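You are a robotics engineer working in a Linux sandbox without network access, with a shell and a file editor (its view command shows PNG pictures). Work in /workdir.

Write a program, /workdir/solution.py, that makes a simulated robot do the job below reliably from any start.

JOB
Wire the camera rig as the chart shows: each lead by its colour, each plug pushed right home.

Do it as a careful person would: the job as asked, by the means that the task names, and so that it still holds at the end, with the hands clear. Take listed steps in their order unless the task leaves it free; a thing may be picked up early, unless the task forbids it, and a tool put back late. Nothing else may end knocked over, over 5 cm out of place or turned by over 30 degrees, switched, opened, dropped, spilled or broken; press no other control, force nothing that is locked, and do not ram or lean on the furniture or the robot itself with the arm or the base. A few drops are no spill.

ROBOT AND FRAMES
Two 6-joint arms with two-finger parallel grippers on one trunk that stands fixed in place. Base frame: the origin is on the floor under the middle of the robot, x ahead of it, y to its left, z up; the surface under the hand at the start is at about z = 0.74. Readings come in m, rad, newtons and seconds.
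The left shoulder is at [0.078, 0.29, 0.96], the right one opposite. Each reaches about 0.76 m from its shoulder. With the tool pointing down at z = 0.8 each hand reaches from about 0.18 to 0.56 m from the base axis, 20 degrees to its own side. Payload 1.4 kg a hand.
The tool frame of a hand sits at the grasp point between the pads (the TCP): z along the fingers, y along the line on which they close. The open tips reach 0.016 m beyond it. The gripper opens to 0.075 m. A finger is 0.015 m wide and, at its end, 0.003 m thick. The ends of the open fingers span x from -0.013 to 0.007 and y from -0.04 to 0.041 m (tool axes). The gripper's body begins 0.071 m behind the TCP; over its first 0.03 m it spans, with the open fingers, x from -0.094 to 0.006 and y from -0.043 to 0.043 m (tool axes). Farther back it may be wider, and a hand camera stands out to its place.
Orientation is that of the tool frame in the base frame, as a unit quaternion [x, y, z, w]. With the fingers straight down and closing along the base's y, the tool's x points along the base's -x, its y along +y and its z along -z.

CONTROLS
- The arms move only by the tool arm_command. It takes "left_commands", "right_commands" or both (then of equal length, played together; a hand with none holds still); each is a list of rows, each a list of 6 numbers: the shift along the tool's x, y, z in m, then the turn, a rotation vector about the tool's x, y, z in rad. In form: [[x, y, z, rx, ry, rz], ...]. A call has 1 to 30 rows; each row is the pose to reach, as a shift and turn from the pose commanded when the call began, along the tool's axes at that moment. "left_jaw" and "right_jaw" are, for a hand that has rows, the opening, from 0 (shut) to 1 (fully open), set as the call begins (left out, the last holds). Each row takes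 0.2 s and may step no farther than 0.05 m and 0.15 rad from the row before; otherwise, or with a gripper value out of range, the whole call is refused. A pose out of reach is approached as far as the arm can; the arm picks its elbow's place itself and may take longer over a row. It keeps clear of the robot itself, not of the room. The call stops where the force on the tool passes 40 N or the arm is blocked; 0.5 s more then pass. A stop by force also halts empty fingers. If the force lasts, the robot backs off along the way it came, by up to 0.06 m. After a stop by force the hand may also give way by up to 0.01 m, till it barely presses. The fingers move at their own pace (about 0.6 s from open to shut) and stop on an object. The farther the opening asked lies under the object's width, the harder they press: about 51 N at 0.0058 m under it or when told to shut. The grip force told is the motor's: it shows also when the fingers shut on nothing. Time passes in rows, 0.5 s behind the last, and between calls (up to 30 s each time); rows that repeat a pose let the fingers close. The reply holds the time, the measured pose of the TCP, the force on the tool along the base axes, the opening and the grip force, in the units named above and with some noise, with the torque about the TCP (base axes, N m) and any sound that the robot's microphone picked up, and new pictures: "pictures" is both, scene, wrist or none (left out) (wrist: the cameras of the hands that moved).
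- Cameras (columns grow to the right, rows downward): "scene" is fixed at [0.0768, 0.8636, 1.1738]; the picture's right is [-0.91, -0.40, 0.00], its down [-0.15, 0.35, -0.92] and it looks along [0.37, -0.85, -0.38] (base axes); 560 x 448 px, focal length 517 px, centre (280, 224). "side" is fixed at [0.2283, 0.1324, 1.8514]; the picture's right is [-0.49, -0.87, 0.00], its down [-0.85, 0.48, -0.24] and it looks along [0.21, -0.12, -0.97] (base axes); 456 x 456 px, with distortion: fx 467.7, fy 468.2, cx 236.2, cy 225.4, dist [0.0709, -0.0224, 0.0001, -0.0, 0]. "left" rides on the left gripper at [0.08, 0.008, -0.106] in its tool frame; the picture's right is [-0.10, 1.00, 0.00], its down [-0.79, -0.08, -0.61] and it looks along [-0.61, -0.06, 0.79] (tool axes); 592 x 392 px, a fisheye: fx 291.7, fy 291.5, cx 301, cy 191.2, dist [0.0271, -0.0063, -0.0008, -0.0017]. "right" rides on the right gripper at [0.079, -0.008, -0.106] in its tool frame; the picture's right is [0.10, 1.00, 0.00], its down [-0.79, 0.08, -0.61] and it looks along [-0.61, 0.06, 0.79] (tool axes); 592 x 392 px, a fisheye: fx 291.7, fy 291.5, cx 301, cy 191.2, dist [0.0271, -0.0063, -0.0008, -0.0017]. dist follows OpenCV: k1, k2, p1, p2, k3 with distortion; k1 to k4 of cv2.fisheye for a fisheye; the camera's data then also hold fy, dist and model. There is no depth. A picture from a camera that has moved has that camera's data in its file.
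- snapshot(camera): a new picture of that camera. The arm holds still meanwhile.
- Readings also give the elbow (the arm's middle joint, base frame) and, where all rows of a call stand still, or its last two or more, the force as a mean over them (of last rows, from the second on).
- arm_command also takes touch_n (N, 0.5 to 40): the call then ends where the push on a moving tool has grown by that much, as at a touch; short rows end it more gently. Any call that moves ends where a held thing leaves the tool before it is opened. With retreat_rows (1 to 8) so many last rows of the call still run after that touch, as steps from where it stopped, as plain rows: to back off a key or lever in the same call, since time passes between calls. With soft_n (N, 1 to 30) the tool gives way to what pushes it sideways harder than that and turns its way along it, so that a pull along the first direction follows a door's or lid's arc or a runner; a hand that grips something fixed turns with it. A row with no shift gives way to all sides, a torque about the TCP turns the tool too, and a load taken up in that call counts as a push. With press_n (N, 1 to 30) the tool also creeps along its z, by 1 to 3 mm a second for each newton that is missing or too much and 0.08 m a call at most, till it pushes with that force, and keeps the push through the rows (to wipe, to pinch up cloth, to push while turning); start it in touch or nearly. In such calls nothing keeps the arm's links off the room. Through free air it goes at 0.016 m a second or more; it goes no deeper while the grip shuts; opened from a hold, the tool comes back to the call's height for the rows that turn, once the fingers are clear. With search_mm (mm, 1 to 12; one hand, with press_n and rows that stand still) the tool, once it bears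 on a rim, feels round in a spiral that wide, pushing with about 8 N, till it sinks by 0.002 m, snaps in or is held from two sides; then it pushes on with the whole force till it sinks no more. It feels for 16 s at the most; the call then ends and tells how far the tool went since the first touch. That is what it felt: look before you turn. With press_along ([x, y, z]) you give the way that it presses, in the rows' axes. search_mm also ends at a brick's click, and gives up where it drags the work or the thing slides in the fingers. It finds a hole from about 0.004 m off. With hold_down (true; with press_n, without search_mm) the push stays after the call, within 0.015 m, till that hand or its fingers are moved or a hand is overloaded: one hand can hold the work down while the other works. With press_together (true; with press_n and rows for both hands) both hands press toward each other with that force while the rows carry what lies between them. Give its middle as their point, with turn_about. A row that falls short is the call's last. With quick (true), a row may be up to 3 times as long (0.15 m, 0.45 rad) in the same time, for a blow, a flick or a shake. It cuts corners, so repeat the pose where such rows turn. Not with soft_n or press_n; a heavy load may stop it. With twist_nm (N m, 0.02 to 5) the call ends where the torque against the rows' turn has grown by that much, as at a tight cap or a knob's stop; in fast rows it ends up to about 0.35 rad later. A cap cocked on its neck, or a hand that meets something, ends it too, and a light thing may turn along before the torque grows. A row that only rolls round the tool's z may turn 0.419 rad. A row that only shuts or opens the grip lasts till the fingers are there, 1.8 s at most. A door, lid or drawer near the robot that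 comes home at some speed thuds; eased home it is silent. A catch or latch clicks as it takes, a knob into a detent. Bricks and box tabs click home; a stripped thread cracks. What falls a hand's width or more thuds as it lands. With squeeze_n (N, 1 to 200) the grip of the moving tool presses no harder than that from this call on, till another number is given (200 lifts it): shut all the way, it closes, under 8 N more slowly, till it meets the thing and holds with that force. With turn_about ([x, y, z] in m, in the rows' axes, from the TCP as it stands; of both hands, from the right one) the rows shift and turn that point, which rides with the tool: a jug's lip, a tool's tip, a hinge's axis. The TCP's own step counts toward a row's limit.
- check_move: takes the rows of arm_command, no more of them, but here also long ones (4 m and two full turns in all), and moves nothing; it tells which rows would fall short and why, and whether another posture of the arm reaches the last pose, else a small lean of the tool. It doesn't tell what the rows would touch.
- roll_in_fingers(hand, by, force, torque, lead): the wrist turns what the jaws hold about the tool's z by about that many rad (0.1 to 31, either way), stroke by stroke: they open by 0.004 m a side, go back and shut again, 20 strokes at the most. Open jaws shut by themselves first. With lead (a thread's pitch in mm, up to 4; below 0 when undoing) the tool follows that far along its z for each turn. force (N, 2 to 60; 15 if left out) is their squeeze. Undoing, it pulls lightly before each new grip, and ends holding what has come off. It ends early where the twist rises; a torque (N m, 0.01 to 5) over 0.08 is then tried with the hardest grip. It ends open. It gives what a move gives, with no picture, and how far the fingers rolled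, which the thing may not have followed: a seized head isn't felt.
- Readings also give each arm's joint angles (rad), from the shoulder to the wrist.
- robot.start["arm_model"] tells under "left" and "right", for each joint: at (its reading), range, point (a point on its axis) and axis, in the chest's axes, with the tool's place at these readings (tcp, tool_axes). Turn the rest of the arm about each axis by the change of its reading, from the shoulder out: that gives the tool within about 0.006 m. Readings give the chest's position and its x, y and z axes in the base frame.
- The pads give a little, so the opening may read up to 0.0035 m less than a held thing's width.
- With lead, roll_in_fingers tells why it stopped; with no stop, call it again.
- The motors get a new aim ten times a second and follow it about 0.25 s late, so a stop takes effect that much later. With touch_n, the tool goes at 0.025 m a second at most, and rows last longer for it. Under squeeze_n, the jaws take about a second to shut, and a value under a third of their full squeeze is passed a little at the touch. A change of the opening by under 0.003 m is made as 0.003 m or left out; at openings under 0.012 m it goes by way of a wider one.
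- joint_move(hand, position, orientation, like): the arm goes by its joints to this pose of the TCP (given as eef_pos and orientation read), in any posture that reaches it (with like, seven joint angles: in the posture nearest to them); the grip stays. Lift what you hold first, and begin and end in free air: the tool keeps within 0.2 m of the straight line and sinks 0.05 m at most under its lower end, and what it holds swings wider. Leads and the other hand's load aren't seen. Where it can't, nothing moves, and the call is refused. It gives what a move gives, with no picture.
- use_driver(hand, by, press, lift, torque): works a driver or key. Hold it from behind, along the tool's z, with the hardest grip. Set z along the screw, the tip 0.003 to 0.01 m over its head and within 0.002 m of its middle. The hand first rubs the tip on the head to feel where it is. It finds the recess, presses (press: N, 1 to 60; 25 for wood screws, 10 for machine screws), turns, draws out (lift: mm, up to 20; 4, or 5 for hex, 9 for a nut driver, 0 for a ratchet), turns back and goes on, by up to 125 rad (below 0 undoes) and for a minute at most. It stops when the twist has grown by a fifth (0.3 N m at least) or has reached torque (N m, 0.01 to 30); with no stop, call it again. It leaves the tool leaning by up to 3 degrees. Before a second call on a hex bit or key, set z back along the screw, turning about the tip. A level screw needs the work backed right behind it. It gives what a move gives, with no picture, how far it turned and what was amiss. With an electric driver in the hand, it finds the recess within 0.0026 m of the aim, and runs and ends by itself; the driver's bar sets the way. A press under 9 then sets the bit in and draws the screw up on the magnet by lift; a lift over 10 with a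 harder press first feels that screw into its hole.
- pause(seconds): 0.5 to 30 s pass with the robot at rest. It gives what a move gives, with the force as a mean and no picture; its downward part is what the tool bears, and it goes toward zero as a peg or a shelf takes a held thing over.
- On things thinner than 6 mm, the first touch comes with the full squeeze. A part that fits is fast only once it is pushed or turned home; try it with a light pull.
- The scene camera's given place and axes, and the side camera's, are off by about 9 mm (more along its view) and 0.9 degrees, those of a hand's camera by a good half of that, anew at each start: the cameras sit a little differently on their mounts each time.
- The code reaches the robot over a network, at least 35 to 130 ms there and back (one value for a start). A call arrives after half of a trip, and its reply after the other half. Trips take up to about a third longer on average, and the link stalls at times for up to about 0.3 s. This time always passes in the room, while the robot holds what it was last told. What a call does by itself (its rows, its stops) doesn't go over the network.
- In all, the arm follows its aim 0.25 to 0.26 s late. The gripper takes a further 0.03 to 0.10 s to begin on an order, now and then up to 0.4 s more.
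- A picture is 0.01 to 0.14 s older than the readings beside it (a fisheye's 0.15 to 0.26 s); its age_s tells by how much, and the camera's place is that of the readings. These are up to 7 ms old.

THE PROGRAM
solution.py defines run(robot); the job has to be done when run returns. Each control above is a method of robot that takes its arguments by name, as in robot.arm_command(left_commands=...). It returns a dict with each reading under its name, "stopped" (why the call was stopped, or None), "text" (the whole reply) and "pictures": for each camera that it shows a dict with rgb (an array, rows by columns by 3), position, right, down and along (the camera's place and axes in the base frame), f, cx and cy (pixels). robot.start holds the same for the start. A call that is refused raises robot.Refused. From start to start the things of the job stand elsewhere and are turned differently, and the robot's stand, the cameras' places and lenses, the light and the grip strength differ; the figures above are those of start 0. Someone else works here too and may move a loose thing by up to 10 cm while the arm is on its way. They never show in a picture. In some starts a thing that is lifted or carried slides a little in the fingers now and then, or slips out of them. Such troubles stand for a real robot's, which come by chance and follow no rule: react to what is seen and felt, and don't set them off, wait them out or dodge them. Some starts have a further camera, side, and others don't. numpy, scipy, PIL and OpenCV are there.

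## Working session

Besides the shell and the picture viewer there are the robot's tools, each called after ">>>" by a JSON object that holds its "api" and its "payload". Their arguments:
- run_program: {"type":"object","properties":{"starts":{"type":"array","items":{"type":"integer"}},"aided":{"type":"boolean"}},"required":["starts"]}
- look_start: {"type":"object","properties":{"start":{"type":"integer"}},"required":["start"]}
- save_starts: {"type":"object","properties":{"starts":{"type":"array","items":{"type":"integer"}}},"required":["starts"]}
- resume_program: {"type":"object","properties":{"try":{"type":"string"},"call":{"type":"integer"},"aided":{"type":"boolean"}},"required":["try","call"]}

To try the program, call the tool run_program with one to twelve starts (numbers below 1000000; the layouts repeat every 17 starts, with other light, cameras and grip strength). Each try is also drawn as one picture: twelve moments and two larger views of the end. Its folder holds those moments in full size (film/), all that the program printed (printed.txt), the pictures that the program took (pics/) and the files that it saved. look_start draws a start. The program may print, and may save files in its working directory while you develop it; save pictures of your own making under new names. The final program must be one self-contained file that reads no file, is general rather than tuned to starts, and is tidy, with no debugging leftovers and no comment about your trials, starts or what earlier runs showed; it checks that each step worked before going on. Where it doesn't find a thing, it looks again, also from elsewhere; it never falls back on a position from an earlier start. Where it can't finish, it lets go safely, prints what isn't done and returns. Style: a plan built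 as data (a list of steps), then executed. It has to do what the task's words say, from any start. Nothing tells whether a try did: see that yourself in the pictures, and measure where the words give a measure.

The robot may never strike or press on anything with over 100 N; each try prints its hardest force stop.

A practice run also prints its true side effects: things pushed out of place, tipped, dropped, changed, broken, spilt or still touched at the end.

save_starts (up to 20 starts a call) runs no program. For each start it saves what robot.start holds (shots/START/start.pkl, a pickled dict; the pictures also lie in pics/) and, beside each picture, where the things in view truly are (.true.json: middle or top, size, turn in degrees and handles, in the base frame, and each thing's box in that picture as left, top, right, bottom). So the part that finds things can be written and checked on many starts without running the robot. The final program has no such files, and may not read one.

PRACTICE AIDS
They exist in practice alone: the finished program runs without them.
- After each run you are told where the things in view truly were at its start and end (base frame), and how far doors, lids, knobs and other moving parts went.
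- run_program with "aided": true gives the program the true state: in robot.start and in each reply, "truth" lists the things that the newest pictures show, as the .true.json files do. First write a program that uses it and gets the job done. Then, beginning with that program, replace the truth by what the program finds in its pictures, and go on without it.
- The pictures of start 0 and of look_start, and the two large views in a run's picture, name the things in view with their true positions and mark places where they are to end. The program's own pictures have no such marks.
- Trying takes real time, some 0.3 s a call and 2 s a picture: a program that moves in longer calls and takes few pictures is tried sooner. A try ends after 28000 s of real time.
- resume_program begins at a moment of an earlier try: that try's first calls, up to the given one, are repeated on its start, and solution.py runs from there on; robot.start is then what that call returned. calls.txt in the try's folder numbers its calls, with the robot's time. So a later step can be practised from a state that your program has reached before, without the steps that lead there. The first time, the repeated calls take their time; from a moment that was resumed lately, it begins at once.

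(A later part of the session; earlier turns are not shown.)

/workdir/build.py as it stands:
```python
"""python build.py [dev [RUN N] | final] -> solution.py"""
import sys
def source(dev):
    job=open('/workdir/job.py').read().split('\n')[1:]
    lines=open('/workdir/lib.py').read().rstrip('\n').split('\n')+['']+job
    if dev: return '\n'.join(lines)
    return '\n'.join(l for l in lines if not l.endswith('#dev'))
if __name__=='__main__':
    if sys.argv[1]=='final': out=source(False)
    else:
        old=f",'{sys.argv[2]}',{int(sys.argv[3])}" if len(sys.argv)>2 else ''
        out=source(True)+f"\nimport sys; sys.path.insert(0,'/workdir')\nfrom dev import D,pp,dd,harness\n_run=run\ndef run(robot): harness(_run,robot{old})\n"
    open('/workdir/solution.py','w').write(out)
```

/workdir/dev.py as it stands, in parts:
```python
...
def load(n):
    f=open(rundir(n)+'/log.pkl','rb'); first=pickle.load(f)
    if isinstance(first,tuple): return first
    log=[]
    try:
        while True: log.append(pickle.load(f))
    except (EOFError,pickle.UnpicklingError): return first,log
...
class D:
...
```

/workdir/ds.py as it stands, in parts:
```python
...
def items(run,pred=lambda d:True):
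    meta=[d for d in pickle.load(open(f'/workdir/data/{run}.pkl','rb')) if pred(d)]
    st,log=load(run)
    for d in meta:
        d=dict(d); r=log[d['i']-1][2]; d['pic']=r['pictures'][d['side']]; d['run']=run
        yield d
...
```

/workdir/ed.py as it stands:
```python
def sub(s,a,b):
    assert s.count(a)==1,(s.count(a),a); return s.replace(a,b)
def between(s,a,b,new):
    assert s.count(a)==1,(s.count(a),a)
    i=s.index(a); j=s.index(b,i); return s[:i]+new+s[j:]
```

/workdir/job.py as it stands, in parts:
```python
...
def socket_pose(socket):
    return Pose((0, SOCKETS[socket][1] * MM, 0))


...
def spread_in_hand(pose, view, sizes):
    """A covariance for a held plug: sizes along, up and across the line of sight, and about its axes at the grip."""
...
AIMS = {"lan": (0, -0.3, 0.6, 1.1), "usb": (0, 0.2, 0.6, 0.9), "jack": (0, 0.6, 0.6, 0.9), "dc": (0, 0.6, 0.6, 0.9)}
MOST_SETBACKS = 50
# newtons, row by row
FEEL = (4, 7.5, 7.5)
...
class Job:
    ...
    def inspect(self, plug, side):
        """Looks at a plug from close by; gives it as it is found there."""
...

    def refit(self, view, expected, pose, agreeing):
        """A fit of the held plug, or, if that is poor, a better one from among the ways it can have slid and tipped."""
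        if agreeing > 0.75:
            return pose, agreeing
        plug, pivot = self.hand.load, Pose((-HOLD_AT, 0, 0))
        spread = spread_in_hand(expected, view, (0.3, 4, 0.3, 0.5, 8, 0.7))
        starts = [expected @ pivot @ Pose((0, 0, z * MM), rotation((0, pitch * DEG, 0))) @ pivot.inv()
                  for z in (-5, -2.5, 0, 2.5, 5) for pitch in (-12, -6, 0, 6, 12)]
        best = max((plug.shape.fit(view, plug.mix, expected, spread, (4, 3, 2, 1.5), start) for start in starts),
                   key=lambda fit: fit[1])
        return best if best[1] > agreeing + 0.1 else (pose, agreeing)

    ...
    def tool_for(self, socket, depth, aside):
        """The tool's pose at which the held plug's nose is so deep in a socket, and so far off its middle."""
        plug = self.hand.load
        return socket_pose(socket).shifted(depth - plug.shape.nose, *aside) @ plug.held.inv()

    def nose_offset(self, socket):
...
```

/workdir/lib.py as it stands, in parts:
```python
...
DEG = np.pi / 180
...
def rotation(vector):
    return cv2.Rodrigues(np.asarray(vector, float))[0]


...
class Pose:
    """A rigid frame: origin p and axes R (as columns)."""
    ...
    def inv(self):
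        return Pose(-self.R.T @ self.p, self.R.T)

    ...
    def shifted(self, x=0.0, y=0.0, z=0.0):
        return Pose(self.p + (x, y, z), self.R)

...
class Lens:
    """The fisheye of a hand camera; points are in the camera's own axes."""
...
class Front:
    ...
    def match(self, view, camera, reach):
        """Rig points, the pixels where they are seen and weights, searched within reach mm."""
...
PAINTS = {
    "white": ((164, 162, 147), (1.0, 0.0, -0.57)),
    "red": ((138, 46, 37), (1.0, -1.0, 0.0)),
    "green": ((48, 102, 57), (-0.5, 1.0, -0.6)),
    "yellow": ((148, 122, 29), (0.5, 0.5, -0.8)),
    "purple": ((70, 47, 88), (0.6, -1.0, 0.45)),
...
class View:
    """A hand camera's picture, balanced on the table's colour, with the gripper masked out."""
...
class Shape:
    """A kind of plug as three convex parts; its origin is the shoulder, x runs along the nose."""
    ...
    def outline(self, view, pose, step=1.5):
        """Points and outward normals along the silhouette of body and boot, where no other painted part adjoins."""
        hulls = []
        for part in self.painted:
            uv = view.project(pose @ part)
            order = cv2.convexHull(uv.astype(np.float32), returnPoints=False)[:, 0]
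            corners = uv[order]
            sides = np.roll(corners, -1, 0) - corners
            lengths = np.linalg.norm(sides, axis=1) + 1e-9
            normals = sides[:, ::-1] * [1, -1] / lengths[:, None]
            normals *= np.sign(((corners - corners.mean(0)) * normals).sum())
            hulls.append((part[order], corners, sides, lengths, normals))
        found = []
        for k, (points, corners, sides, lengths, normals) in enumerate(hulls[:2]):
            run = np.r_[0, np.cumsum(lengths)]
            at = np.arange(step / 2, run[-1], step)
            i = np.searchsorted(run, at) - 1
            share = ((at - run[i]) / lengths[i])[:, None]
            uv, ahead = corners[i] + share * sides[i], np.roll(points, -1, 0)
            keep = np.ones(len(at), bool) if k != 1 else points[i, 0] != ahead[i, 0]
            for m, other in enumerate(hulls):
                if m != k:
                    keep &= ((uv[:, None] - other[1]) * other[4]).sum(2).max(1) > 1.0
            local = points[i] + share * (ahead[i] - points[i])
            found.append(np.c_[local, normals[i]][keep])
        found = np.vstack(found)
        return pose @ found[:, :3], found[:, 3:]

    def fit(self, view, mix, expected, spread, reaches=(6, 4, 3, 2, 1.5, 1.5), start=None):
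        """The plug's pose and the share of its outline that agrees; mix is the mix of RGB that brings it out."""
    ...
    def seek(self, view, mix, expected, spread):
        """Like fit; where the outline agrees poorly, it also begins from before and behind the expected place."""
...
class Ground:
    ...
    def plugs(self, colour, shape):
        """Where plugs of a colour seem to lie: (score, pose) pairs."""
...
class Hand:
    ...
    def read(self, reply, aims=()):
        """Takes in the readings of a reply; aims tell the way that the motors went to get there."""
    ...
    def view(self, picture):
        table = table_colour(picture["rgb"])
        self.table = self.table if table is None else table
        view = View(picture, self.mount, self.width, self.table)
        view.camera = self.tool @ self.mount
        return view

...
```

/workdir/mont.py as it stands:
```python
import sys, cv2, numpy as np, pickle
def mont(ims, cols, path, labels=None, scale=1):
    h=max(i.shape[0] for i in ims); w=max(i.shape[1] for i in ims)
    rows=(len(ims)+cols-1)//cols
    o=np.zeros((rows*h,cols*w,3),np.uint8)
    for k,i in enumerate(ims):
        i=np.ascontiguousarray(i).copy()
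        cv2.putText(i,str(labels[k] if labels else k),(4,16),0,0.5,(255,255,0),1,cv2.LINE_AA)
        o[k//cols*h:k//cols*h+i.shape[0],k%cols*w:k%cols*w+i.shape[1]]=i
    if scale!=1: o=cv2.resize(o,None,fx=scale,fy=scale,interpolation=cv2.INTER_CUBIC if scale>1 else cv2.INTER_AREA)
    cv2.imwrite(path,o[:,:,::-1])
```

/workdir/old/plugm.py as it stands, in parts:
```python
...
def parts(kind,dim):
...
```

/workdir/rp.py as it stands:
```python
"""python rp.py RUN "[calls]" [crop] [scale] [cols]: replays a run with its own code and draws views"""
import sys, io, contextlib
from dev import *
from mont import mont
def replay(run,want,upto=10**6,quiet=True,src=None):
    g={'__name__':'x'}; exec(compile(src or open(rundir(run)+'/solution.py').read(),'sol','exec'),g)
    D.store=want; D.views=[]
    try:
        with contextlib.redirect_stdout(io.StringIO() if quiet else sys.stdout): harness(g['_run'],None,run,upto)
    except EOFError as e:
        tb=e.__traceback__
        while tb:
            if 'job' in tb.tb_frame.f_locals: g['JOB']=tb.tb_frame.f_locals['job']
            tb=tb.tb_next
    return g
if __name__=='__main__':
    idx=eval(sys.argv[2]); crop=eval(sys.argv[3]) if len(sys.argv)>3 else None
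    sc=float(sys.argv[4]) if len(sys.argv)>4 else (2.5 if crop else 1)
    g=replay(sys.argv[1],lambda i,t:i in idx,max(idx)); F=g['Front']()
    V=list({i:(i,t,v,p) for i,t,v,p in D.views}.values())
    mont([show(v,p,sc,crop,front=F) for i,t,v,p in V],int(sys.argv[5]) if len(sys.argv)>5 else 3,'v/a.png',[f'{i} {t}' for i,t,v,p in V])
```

View /workdir/v/a.png

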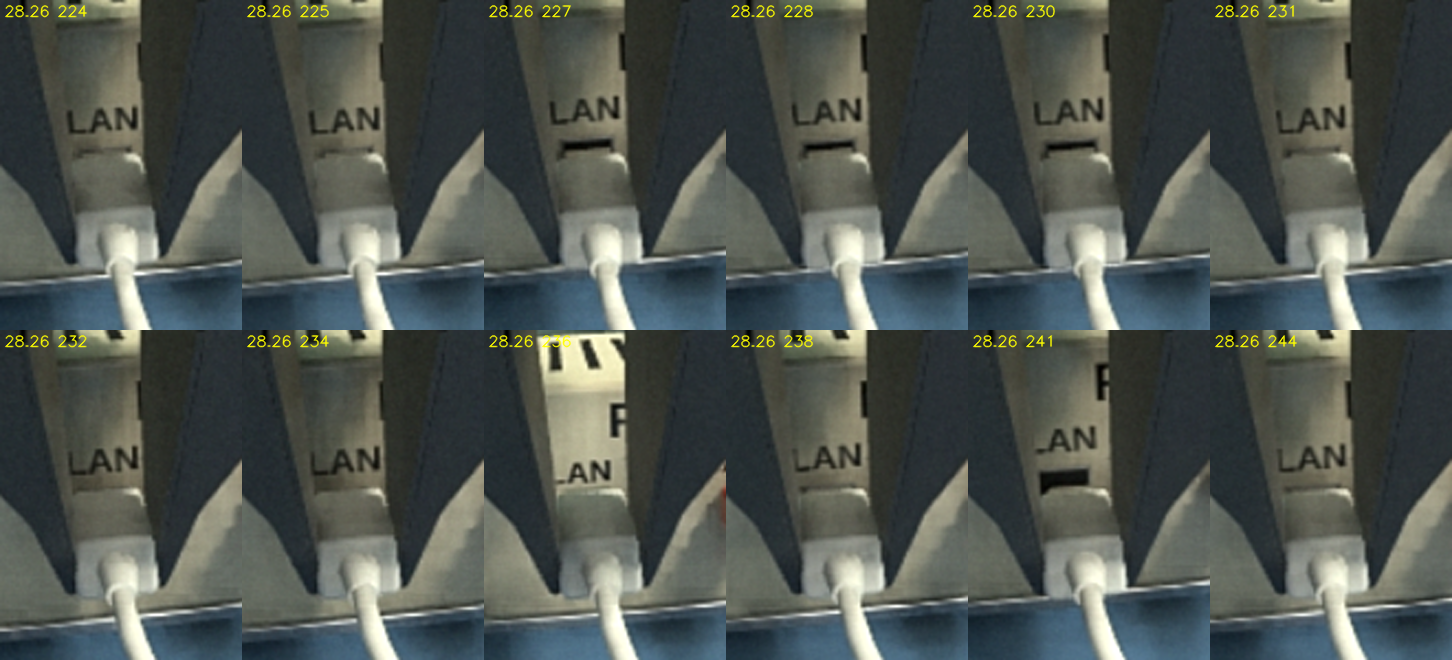

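```bash
cd /workdir && cat > an11.py <<'E'
"""true white plug poses by call"""
import sys
from dev import *
run,a,b,col=sys.argv[1],int(sys.argv[2]),int(sys.argv[3]),sys.argv[4]
st,log=load(run)
for i in range(a,b+1):
    r=log[i-1][2]
    T=[t for t in r.get('truth',[]) if t['name']==col+' plug']
    if T and r['pictures']:
        s=list(r['pictures'])[0]; R=Rotation.from_quat(r[s+'_orientation']).as_matrix()
        print(i,'tool tilt',round(np.degrees(np.arccos(-R[2,2])),1),[(t['centre'],t.get('yaw'),t.get('tilt')) for t in T])
E
python an11.py 28.26 217 225 white; grep -n "===== white\|SETBACK" runs/028_start9/out.txt; python an11.py 28.9 254 264 white; python rp.py 28.26 "[219,220,221,222,223,224]" "(235,100,365,280)" 3.5 6
```

```text
217 tool tilt 2.5 [([0.459, 0.287, 0.747], -39.0, 90), ([0.486, 0.262, 0.748], -24.0, 86)]
218 tool tilt 11.0 [([0.459, 0.287, 0.747], -39.0, 90), ([0.486, 0.262, 0.748], -24.0, 86)]
219 tool tilt 26.2 [([0.459, 0.287, 0.747], -39.0, 90), ([0.486, 0.262, 0.748], -24.0, 86)]
220 tool tilt 26.4 [([0.459, 0.287, 0.747], -39.0, 90), ([0.486, 0.262, 0.748], -24.0, 86)]
221 tool tilt 26.4 [([0.459, 0.287, 0.747], -39.0, 90), ([0.488, 0.261, 0.748], -25.0, 85)]
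222 tool tilt 5.0 [([0.44, 0.255, 0.747], -43.0, 90), ([0.45, 0.196, 0.783], -90.0, 64)]
223 tool tilt 26.2 [([0.439, 0.256, 0.747], -50.0, 90), ([0.502, 0.193, 0.781], -91.0, 85)]
224 tool tilt 26.6 [([0.443, 0.262, 0.747], -54.0, 90), ([0.514, 0.195, 0.783], -91.0, 85)]
225 tool tilt 27.1 [([0.443, 0.262, 0.747], -54.0, 90), ([0.515, 0.195, 0.783], -91.0, 86)]
85:[69] SETBACK pick the fingers do not get down beside the plug
325:[254] ===== white RECORDER/LAN [-45.2 369.1 -34.8   0.0   0.0  61.4] try 1
389:[303] SETBACK insert the plug does not go in
394:[310] ===== white RECORDER/LAN [-52.3 328.5 -33.3   0.0   0.0  34.0] try 2
419:[328] ===== white NETWORK/LAN [-83.6 385.0 -34.8   0.0   0.0  39.7] try 1
254 tool tilt 2.9 [([0.458, 0.284, 0.747], -43.0, 90), ([0.486, 0.254, 0.748], -30.0, 88)]
255 tool tilt 11.0 [([0.458, 0.284, 0.747], -43.0, 90), ([0.486, 0.254, 0.748], -30.0, 88)]
256 tool tilt 26.0 [([0.458, 0.284, 0.747], -43.0, 90), ([0.486, 0.254, 0.748], -30.0, 88)]
257 tool tilt 25.9 [([0.458, 0.284, 0.747], -43.0, 90), ([0.486, 0.254, 0.748], -30.0, 88)]
258 tool tilt 25.9 [([0.458, 0.284, 0.747], -43.0, 90), ([0.486, 0.254, 0.748], -29.0, 88)]
259 tool tilt 4.8 [([0.438, 0.255, 0.747], -45.0, 90), ([0.451, 0.197, 0.782], -89.0, 67)]
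260 tool tilt 24.4 [([0.439, 0.258, 0.747], -54.0, 90), ([0.504, 0.193, 0.78], -90.0, 87)]
261 tool tilt 24.5 [([0.443, 0.264, 0.747], -53.0, 90), ([0.514, 0.195, 0.782], -90.0, 87)]
262 tool tilt 25.2 [([0.443, 0.264, 0.747], -53.0, 90), ([0.515, 0.195, 0.782], -90.0, 88)]
263 tool tilt 26.2 [([0.445, 0.268, 0.747], -52.0, 90), ([0.521, 0.195, 0.783], -90.0, 86)]
264 tool tilt 24.6 [([0.445, 0.268, 0.747], -52.0, 90), ([0.521, 0.195, 0.783], -90.0, 85)]
```

View /workdir/v/a.png

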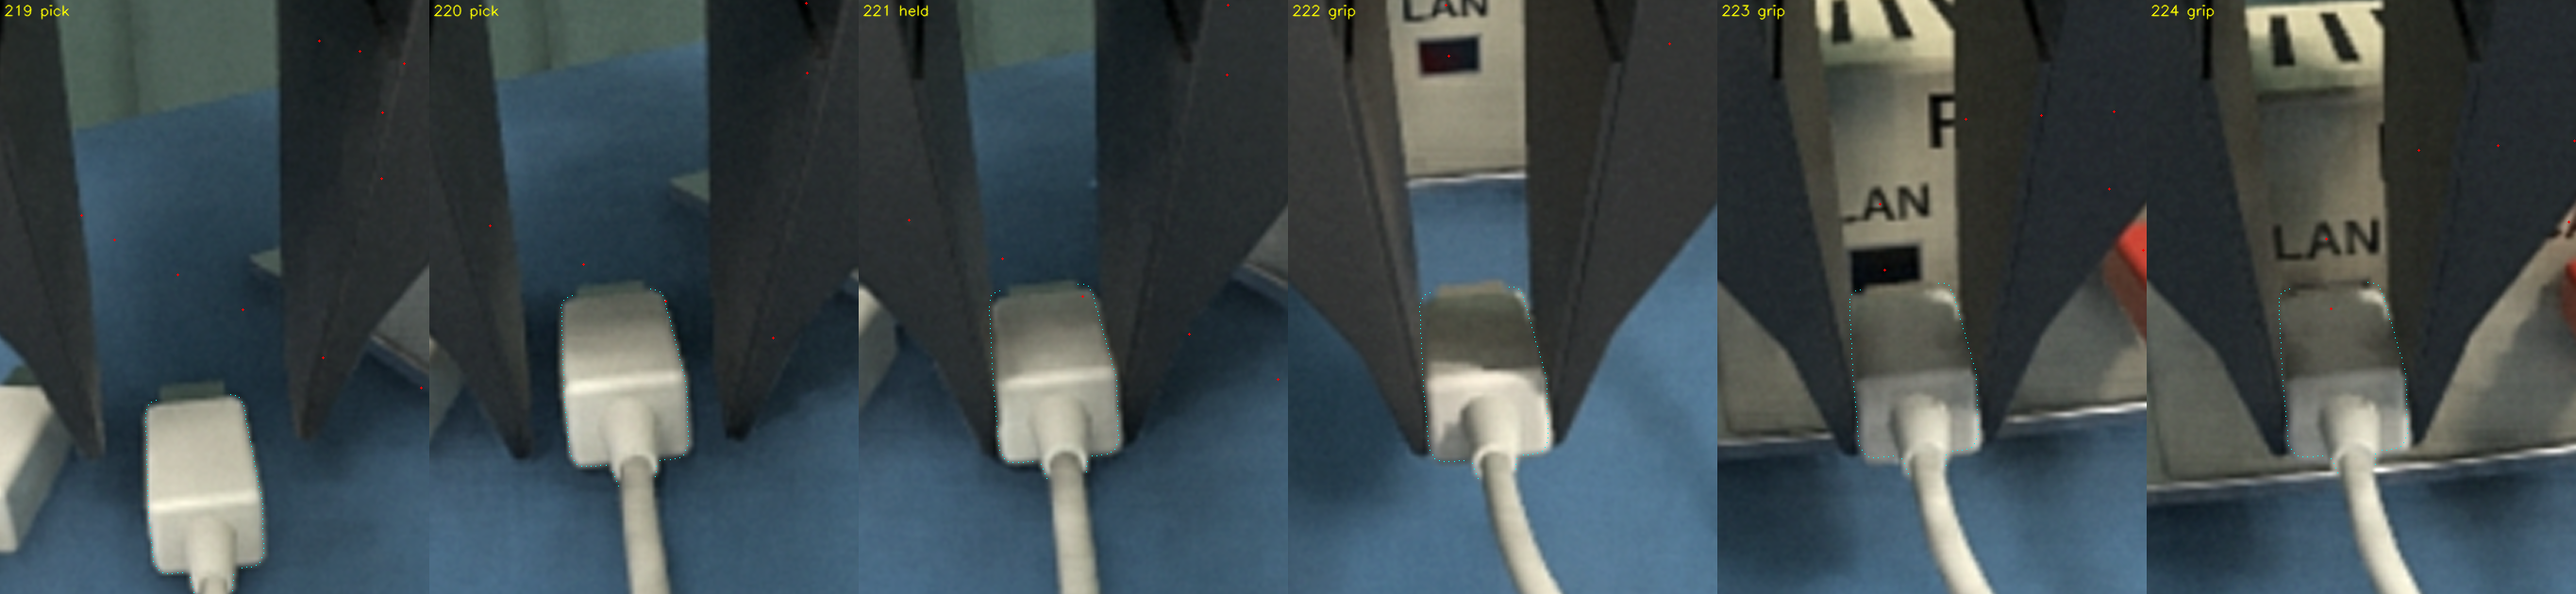

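```bash
cd /workdir && cat > an12.py <<'E'
"""pitch error at the first feel of each insertion"""
import sys,re,glob,collections
import numpy as np
E=collections.defaultdict(list)
for run in sys.argv[1:]:
  for d in sorted(glob.glob(f'runs/{int(run):03d}_*'),key=lambda d:int(d.split('start')[1])):
    first=False; cur=None
    for l in open(d+'/out.txt'):
        m=re.match(r'\[(\d+)\] ===== (\w+) (.*?) \[',l)
        if m: col=m[2]; first=True; cur=None
        m=re.match(r'\[(\d+)\] push ([\d.]+) .* nose \[([^]]*)\] \[([^]]*)\] \[[^]]*\] (\[.*?\]) \[',l.replace('])] [','])]  [').replace(')] [',')] [',1))
        m=re.match(r'\[(\d+)\] push ([\d.]+) .* nose \[([^]]*)\] \[([^]]*)\]',l)
        if m:
            T=re.findall(r'\(\[([\d.]+), (-?[\d.]+), ([\d.]+)\], (-?[\d.]+), (\d+)\)',l)
            if first and T:
                t=min(T,key=lambda t:float(t[0]))
                cur=[90-int(t[4])-float(m[4].split()[1]),0,0,f'{run}.{d.split("start")[1]}:{m[1]}']; E[col].append(cur)
            first=False
            if cur: cur[1 if float(m[2])<10 else 2]+=1
for c,L in E.items():
    e=np.array([x[0] for x in L]); print(c,len(L),e.mean().round(2),e.std().round(2))
    print('    ',[(round(x[0],1),*x[1:]) for x in sorted(L) if abs(x[0])>2.2 or x[1]>3 or x[2]>2])
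E
python an12.py 27 28
```

```text
purple 49 0.75 0.79
     [(1.3, 4, 5, '28.9:106'), (2.3, 1, 2, '27.22:161'), (2.6, 1, 1, '28.9:136')]
yellow 48 1.19 0.85
     [(2.1, 2, 3, '27.9:139'), (2.3, 3, 4, '27.28:238'), (2.5, 1, 1, '28.28:239'), (2.5, 1, 1, '28.6:224'), (2.6, 1, 1, '28.23:162'), (2.7, 1, 2, '28.9:150'), (3.1, 2, 5, '28.12:212')]
green 46 1.37 0.74
     [(2.4, 1, 1, '27.5:242'), (2.4, 1, 1, '27.9:185'), (2.4, 1, 1, '28.8:188'), (2.4, 1, 1, '28.9:182'), (2.4, 2, 1, '28.12:235'), (2.6, 1, 1, '27.26:150'), (2.8, 1, 1, '28.11:285')]
red 45 1.63 0.82
     [(2.3, 1, 1, '27.5:286'), (2.4, 1, 1, '28.8:230'), (2.5, 1, 1, '27.23:266'), (2.5, 1, 1, '28.8:216'), (2.7, 1, 1, '28.28:307'), (2.7, 2, 1, '28.11:324'), (3.1, 1, 1, '27.28:326'), (3.1, 1, 1, '27.28:395'), (3.3, 1, 1, '28.12:269'), (3.4, 1, 1, '28.11:299')]
white 47 1.63 1.41
     [(1.3, 1, 3, '28.9:336'), (2.0, 11, 6, '28.9:262'), (2.3, 1, 1, '28.28:348'), (2.5, 1, 1, '28.23:376'), (2.6, 2, 3, '28.16:290'), (2.6, 4, 1, '27.1:305'), (3.8, 2, 3, '27.22:335'), (4.1, 4, 2, '28.26:295'), (4.2, 11, 3, '28.26:225'), (4.4, 2, 0, '27.26:238'), (7.8, 2, 0, '27.9:267')]
press 2 1.65 0.55
     []
```

```bash
cd /workdir && cat > an13.py <<'E'
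"""true tilt at the pick, at the first landing, the first feel and after the release"""
import sys,re,glob,collections
from dev import *
E=collections.defaultdict(list)
for run in sys.argv[1:]:
  for d in sorted(glob.glob(f'runs/{int(run):03d}_*'),key=lambda d:int(d.split('start')[1])):
    s=d.split('start')[1]; st,log=load(f'{run}.{s}'); cur=None
    def tr(i,col,near=None):
        r=log[i-1][2]; side=list(r['pictures'])[0]; p=np.array(r[side+'_eef_pos'])
        T=[t for t in r.get('truth',[]) if t['name']==col+' plug']
        if not T: return np.nan
        t=min(T,key=lambda t:np.linalg.norm(t['centre'][:2]-p[:2]))
        return t.get('tilt',np.nan) if np.linalg.norm(t['centre'][:2]-p[:2])<.05 else np.nan
    for l in open(d+'/out.txt'):
        m=re.match(r'\[(\d+)\] (\S+) (\S+)',l)
        if not m: continue
        i=int(m[1])
        if m[2]=='=====': col=m[3]; cur=None
        if m[2]=='held': cur={'held':tr(i,col),'id':f'{run}.{s}:{i}'}; E[col].append(cur)
        if cur and m[2]=='pick': cur=None
        if cur and m[2]=='land': cur.setdefault('land' if 'land' not in cur else 'land2',tr(i,col))
        if cur and m[2]=='push': cur.setdefault('feel',tr(i,col)); cur['push']=tr(i,col)
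        if cur and m[2]=='seat': cur.setdefault('seat',tr(i,col))
for c,L in E.items():
    print(c,len(L))
    for k in ('held','land','land2','feel','push','seat'):
        v=np.array([x[k] for x in L if k in x],float); v=v[np.isfinite(v)]
        if len(v): print('   ',k,f'{v.mean():.2f}',sorted(collections.Counter(v.astype(int).tolist()).items()))
E
python an13.py 27 28
```

```text
orange 48
black 48
purple 49
    held 90.49 [(89, 1), (90, 27), (91, 19), (92, 1), (94, 1)]
    land 89.43 [(87, 1), (88, 10), (89, 12), (90, 23), (91, 1), (93, 2)]
    land2 89.20 [(88, 9), (89, 22), (90, 17), (91, 1)]
    feel 89.71 [(88, 2), (89, 19), (90, 19), (91, 9)]
    push 89.10 [(86, 3), (87, 2), (88, 12), (89, 12), (90, 11), (91, 8), (92, 1)]
    seat 89.84 [(89, 17), (90, 23), (91, 9)]
yellow 48
    held 89.94 [(88, 3), (89, 6), (90, 32), (91, 5), (92, 2)]
    land 89.02 [(87, 2), (88, 12), (89, 18), (90, 15), (91, 1)]
    land2 88.65 [(87, 1), (88, 21), (89, 21), (90, 4), (91, 1)]
    feel 89.10 [(87, 1), (88, 9), (89, 24), (90, 13), (92, 1)]
    push 88.69 [(86, 2), (87, 6), (88, 16), (89, 8), (90, 13), (91, 3)]
    seat 89.67 [(89, 19), (90, 26), (91, 3)]
green 46
    held 90.37 [(89, 2), (90, 32), (91, 6), (92, 5), (93, 1)]
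    land 88.93 [(87, 1), (88, 8), (89, 31), (90, 5), (91, 1)]
    land2 88.61 [(87, 3), (88, 13), (89, 29), (90, 1)]
    feel 88.87 [(87, 1), (88, 8), (89, 34), (90, 2), (91, 1)]
    push 89.57 [(84, 1), (87, 4), (88, 1), (89, 9), (90, 23), (91, 7), (92, 1)]
    seat 89.74 [(87, 1), (88, 4), (89, 6), (90, 30), (91, 5)]
red 45
    held 90.38 [(88, 1), (89, 1), (90, 25), (91, 16), (92, 2)]
    land 88.67 [(87, 11), (88, 11), (89, 20), (90, 2), (105, 1)]
    land2 88.13 [(87, 12), (88, 16), (89, 16), (90, 1)]
    feel 88.42 [(87, 7), (88, 15), (89, 20), (90, 3)]
    push 88.33 [(84, 2), (85, 2), (86, 4), (87, 4), (88, 9), (89, 9), (90, 13), (91, 2)]
    seat 89.04 [(86, 1), (87, 3), (88, 10), (89, 12), (90, 17), (91, 2)]
white 52
    held 88.94 [(75, 1), (80, 1), (81, 2), (84, 1), (85, 2), (86, 1), (88, 1), (90, 34), (91, 8), (92, 1)]
    land 88.00 [(82, 1), (84, 2), (85, 1), (86, 2), (87, 7), (88, 16), (89, 10), (90, 9)]
    land2 87.98 [(82, 1), (85, 3), (86, 2), (87, 6), (88, 18), (89, 12), (90, 6)]
    feel 88.51 [(82, 1), (85, 1), (86, 3), (87, 2), (88, 10), (89, 19), (90, 11)]
    push 87.91 [(82, 3), (85, 1), (86, 1), (87, 11), (88, 13), (89, 11), (90, 3), (91, 3), (92, 1)]
    seat 88.44 [(81, 1), (84, 1), (88, 23), (89, 11), (90, 3), (91, 3), (92, 1)]
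```

```bash
cd /workdir && mkdir -p data/pitch && cat > col2.py <<'E'
"""collects held/grip views with true tilt"""
import sys,pickle
from rp import *
import dev
run=sys.argv[1]; out=[]
def keep(tag,view,plugs,*a):
    if tag not in('held','grip'): return
    f=sys._getframe(1); hand=f.f_locals['self'].hand; plug=hand.load
    n=plug.__dict__['n']=plug.__dict__.get('n',0)+1
    if n>2+(plug.colour=='white'): return
    p=np.array(hand.reply[hand.side+'_eef_pos']); T=[t for t in hand.reply.get('truth',[]) if t['name']==plug.colour+' plug' and np.linalg.norm(t['centre'][:2]-p[:2])<.05]
    t=min(T,key=lambda t:np.linalg.norm(t['centre'][:2]-p[:2])) if T else None
    e=f.f_locals['expected']; P=lambda x:(x.p,x.R)
    out.append(dict(id=f'{run}:{len(D.robot.log)}',n=n,tag=tag,colour=plug.colour,kind=plug.shape.kind,truth=t,expected=P(e),pose=P(plugs[0][1]),camera=P(view.camera),tool=P(hand.tool),patches=view.patches,
        lens=view.lens.__dict__,rgb=view.rgb[70:330,200:400].astype(np.float16),free=view.free[70:330,200:400].copy(),fn=f.f_code.co_name))
D.keep=keep
replay(run,None)
pickle.dump(out,open(f'data/pitch/{run}.pkl','wb'))
E
export OMP_NUM_THREADS=1 OPENBLAS_NUM_THREADS=1
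(ls -d runs/028_* runs/027_* | sed 's/runs\/0\([0-9]*\)_start/\1./' | sort -r | xargs -P2 -n1 python col2.py) 2>&1 | tail -5; ls data/pitch
```

```text
Still running in the background as job /tmp/bash_jobs.1000/679cc48ef70b (pid 12329).
```

```bash
cd /workdir && ls data/pitch; cat > t40.py <<'E'
import pickle,glob,sys,collections
from job import *
np.set_printoptions(suppress=True,precision=2,linewidth=200)
def loadall():
    L=[]
    for f in sorted(glob.glob('data/pitch/*.pkl')): L+=pickle.load(open(f,'rb'))
    return L
def mk(r):
    v=View.__new__(View); v.lens=Lens.__new__(Lens); v.lens.__dict__=dict(r['lens']); v.lens.centre=v.lens.centre-(200,70)
    v.rgb=r['rgb'].astype(np.float32); v.free=r['free']; v.camera=Pose(*r['camera']); v.open=v.free
    return v
def pitch(P): return -np.degrees(np.arcsin(P.R[2,0]))
if __name__=='__main__':
    L=[r for r in loadall() if r['truth'] and 'tilt' in r['truth']]
    for kind in ('jack','usb','lan'):
      for n in (1,2):
        R=[r for r in L if r['kind']==kind and r['n']==n]
        for sizes in (None,(0.2,2,0.5,0.6,10,1)):
            e=[]
            for r in R:
                P=Pose(*r['pose'])
                if sizes:
                    v=mk(r); P,a=Shape(kind).fit(v,PAINTS[r['colour']][1],P,spread_in_hand(P,v,sizes),(3,2,1.5,1.5))
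                e.append(90-r['truth']['tilt']-pitch(P))
            e=np.array(e); print(kind,n,sizes,len(e),np.median(e).round(2),(1.48*np.median(abs(e-np.median(e)))).round(2),e.std().round(2),np.sort(e)[[0,1,2,-3,-2,-1]])
E
python t40.py
```

```text
27.9.pkl
28.11.pkl
28.12.pkl
28.16.pkl
28.21.pkl
28.23.pkl
28.25.pkl
28.26.pkl
28.28.pkl
28.4.pkl
28.6.pkl
28.8.pkl
28.9.pkl
jack 1 None 52 0.33 0.41 0.83 [-0.95 -0.94 -0.85  2.12  2.16  2.87]
jack 1 (0.2, 2, 0.5, 0.6, 10, 1) 52 1.49 0.73 0.84 [-0.77 -0.62 -0.44  2.73  2.97  3.06]
jack 2 None 52 1.21 1.0 0.85 [-0.6  -0.58 -0.49  2.57  2.64  3.03]
jack 2 (0.2, 2, 0.5, 0.6, 10, 1) 52 1.49 0.95 0.97 [-0.79 -0.56 -0.26  2.83  2.94  4.  ]
usb 1 None 52 0.78 1.0 1.11 [-1.41 -1.02 -0.65  2.86  3.16  3.54]
usb 1 (0.2, 2, 0.5, 0.6, 10, 1) 52 1.56 0.92 0.95 [-0.87 -0.72 -0.43  2.77  3.15  3.59]
usb 2 None 52 1.45 0.59 0.7 [-0.41  0.07  0.44  2.78  2.81  3.14]
usb 2 (0.2, 2, 0.5, 0.6, 10, 1) 52 1.54 0.58 0.7 [-0.16  0.08  0.36  2.73  2.82  3.15]
lan 1 None 29 0.2 0.24 1.72 [-1.98 -0.97 -0.94  3.03  4.98  5.99]
lan 1 (0.2, 2, 0.5, 0.6, 10, 1) 29 1.84 0.68 1.02 [0.3  0.89 1.05 2.9  2.96 6.13]
lan 2 None 29 1.18 0.65 1.53 [-0.48  0.04  0.29  3.21  4.7   7.6 ]
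lan 2 (0.2, 2, 0.5, 0.6, 10, 1) 29 2.17 1.06 1.28 [0.36 0.86 0.93 3.58 3.83 7.2 ]
```

```bash
cd /workdir && cat > t41.py <<'E'
from t40 import *
import lib,inspect,textwrap
src=textwrap.dedent(inspect.getsource(Shape.outline)).replace('hulls[:2]','hulls')
g=dict(lib.__dict__); exec(src,g); full=g['outline']; old=Shape.outline
L=[r for r in loadall() if r['truth'] and 'tilt' in r['truth'] and r['kind']=='lan']
for n in (1,2):
  R=[r for r in L if r['n']==n]
  for name,o in (('old',old),('nose',full)):
    Shape.outline=o
    for sp in (1.5,3,10):
        e=[];A=[]
        for r in R:
            P=Pose(*r['expected']); v=mk(r)
            P,a=Shape('lan').seek(v,PAINTS[r['colour']][1],P,spread_in_hand(P,v,(0.2,2,0.5,0.6,sp,1)))
            e.append(90-r['truth']['tilt']-pitch(P)); A.append(a)
        e=np.array(e); print(n,name,sp,len(e),np.median(e).round(2),(1.48*np.median(abs(e-np.median(e)))).round(2),e.std().round(2),np.sort(e)[[0,1,2,-3,-2,-1]],np.mean(A).round(2),np.sort(A)[:3],R[e.argmax()]['id'])
E
python t41.py; ls data/pitch | wc -l
```

```text
1 old 1.5 32 1.2 0.58 1.71 [-1.01 -0.18 -0.16  3.39  5.91  8.72] 0.88 [0.65 0.72 0.75] 28.26:291
1 old 3 32 1.7 0.71 0.97 [0.08 0.75 0.88 2.94 3.29 5.75] 0.93 [0.76 0.76 0.81] 27.6:397
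1 old 10 32 1.86 0.75 1.39 [0.43 0.81 1.01 3.05 6.12 7.75] 0.94 [0.79 0.79 0.83] 28.23:387
1 nose 1.5 32 1.31 0.45 0.92 [-2.77 -0.11  0.38  2.09  2.4   2.95] 0.9 [0.71 0.75 0.77] 28.8:242
1 nose 3 32 1.39 0.41 0.97 [-3.01 -0.03  0.38  2.14  2.28  3.12] 0.91 [0.76 0.76 0.8 ] 28.8:242
1 nose 10 32 1.42 0.4 0.98 [-3.03 -0.01  0.33  2.09  2.33  3.17] 0.91 [0.74 0.78 0.8 ] 28.8:242
2 old 1.5 32 1.34 0.78 1.55 [0.06 0.06 0.07 4.54 5.44 7.4 ] 0.88 [0.62 0.76 0.76] 27.9:263
2 old 3 32 1.72 0.77 1.22 [0.29 0.82 1.   3.15 3.94 7.24] 0.91 [0.8  0.8  0.81] 27.9:263
2 old 10 32 2.01 1.14 1.25 [0.35 0.89 0.97 3.78 3.93 7.15] 0.91 [0.8  0.8  0.81] 27.9:263
2 nose 1.5 32 1.4 0.46 1.04 [0.77 1.   1.01 2.67 3.91 6.48] 0.91 [0.69 0.73 0.76] 27.9:263
2 nose 3 32 1.47 0.52 1.01 [0.81 0.95 0.99 2.54 3.86 6.41] 0.91 [0.68 0.75 0.78] 27.9:263
2 nose 10 32 1.47 0.51 1.01 [0.82 0.89 0.98 2.5  3.84 6.4 ] 0.91 [0.68 0.75 0.78] 27.9:263
14
```

```bash
cd /workdir && pkill -f col2.py; pkill xargs; cp job.py old/job29.py; cp lib.py old/lib29.py; python - <<'E'
from ed import *
s=open('lib.py').read()
s=sub(s,'enumerate(hulls[:2])','enumerate(hulls)')
s=sub(s,'"""Points and outward normals along the silhouette of body and boot, where no other painted part adjoins."""','"""Points and outward normals along the silhouette of the painted parts."""')
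open('lib.py','w').write(s)
s=open('job.py').read()
s=sub(s,'''        return socket_pose(socket).shifted(depth - plug.shape.nose, *aside) @ plug.held.inv()
''','''        nose = Pose(socket_pose(socket).p + (depth, *aside), rotation((0, -NOSE_UP, 0)))
        return nose @ Pose((-plug.shape.nose, 0, 0)) @ plug.held.inv()
''')
s=sub(s,'''MOST_SETBACKS = 50
''','''# By its outline, a level plug seems to point upward by this much.
NOSE_UP = 1.4 * DEG
MOST_SETBACKS = 50
''')
open('job.py','w').write(s)
E
python build.py dev
```

```text
(no output)
```

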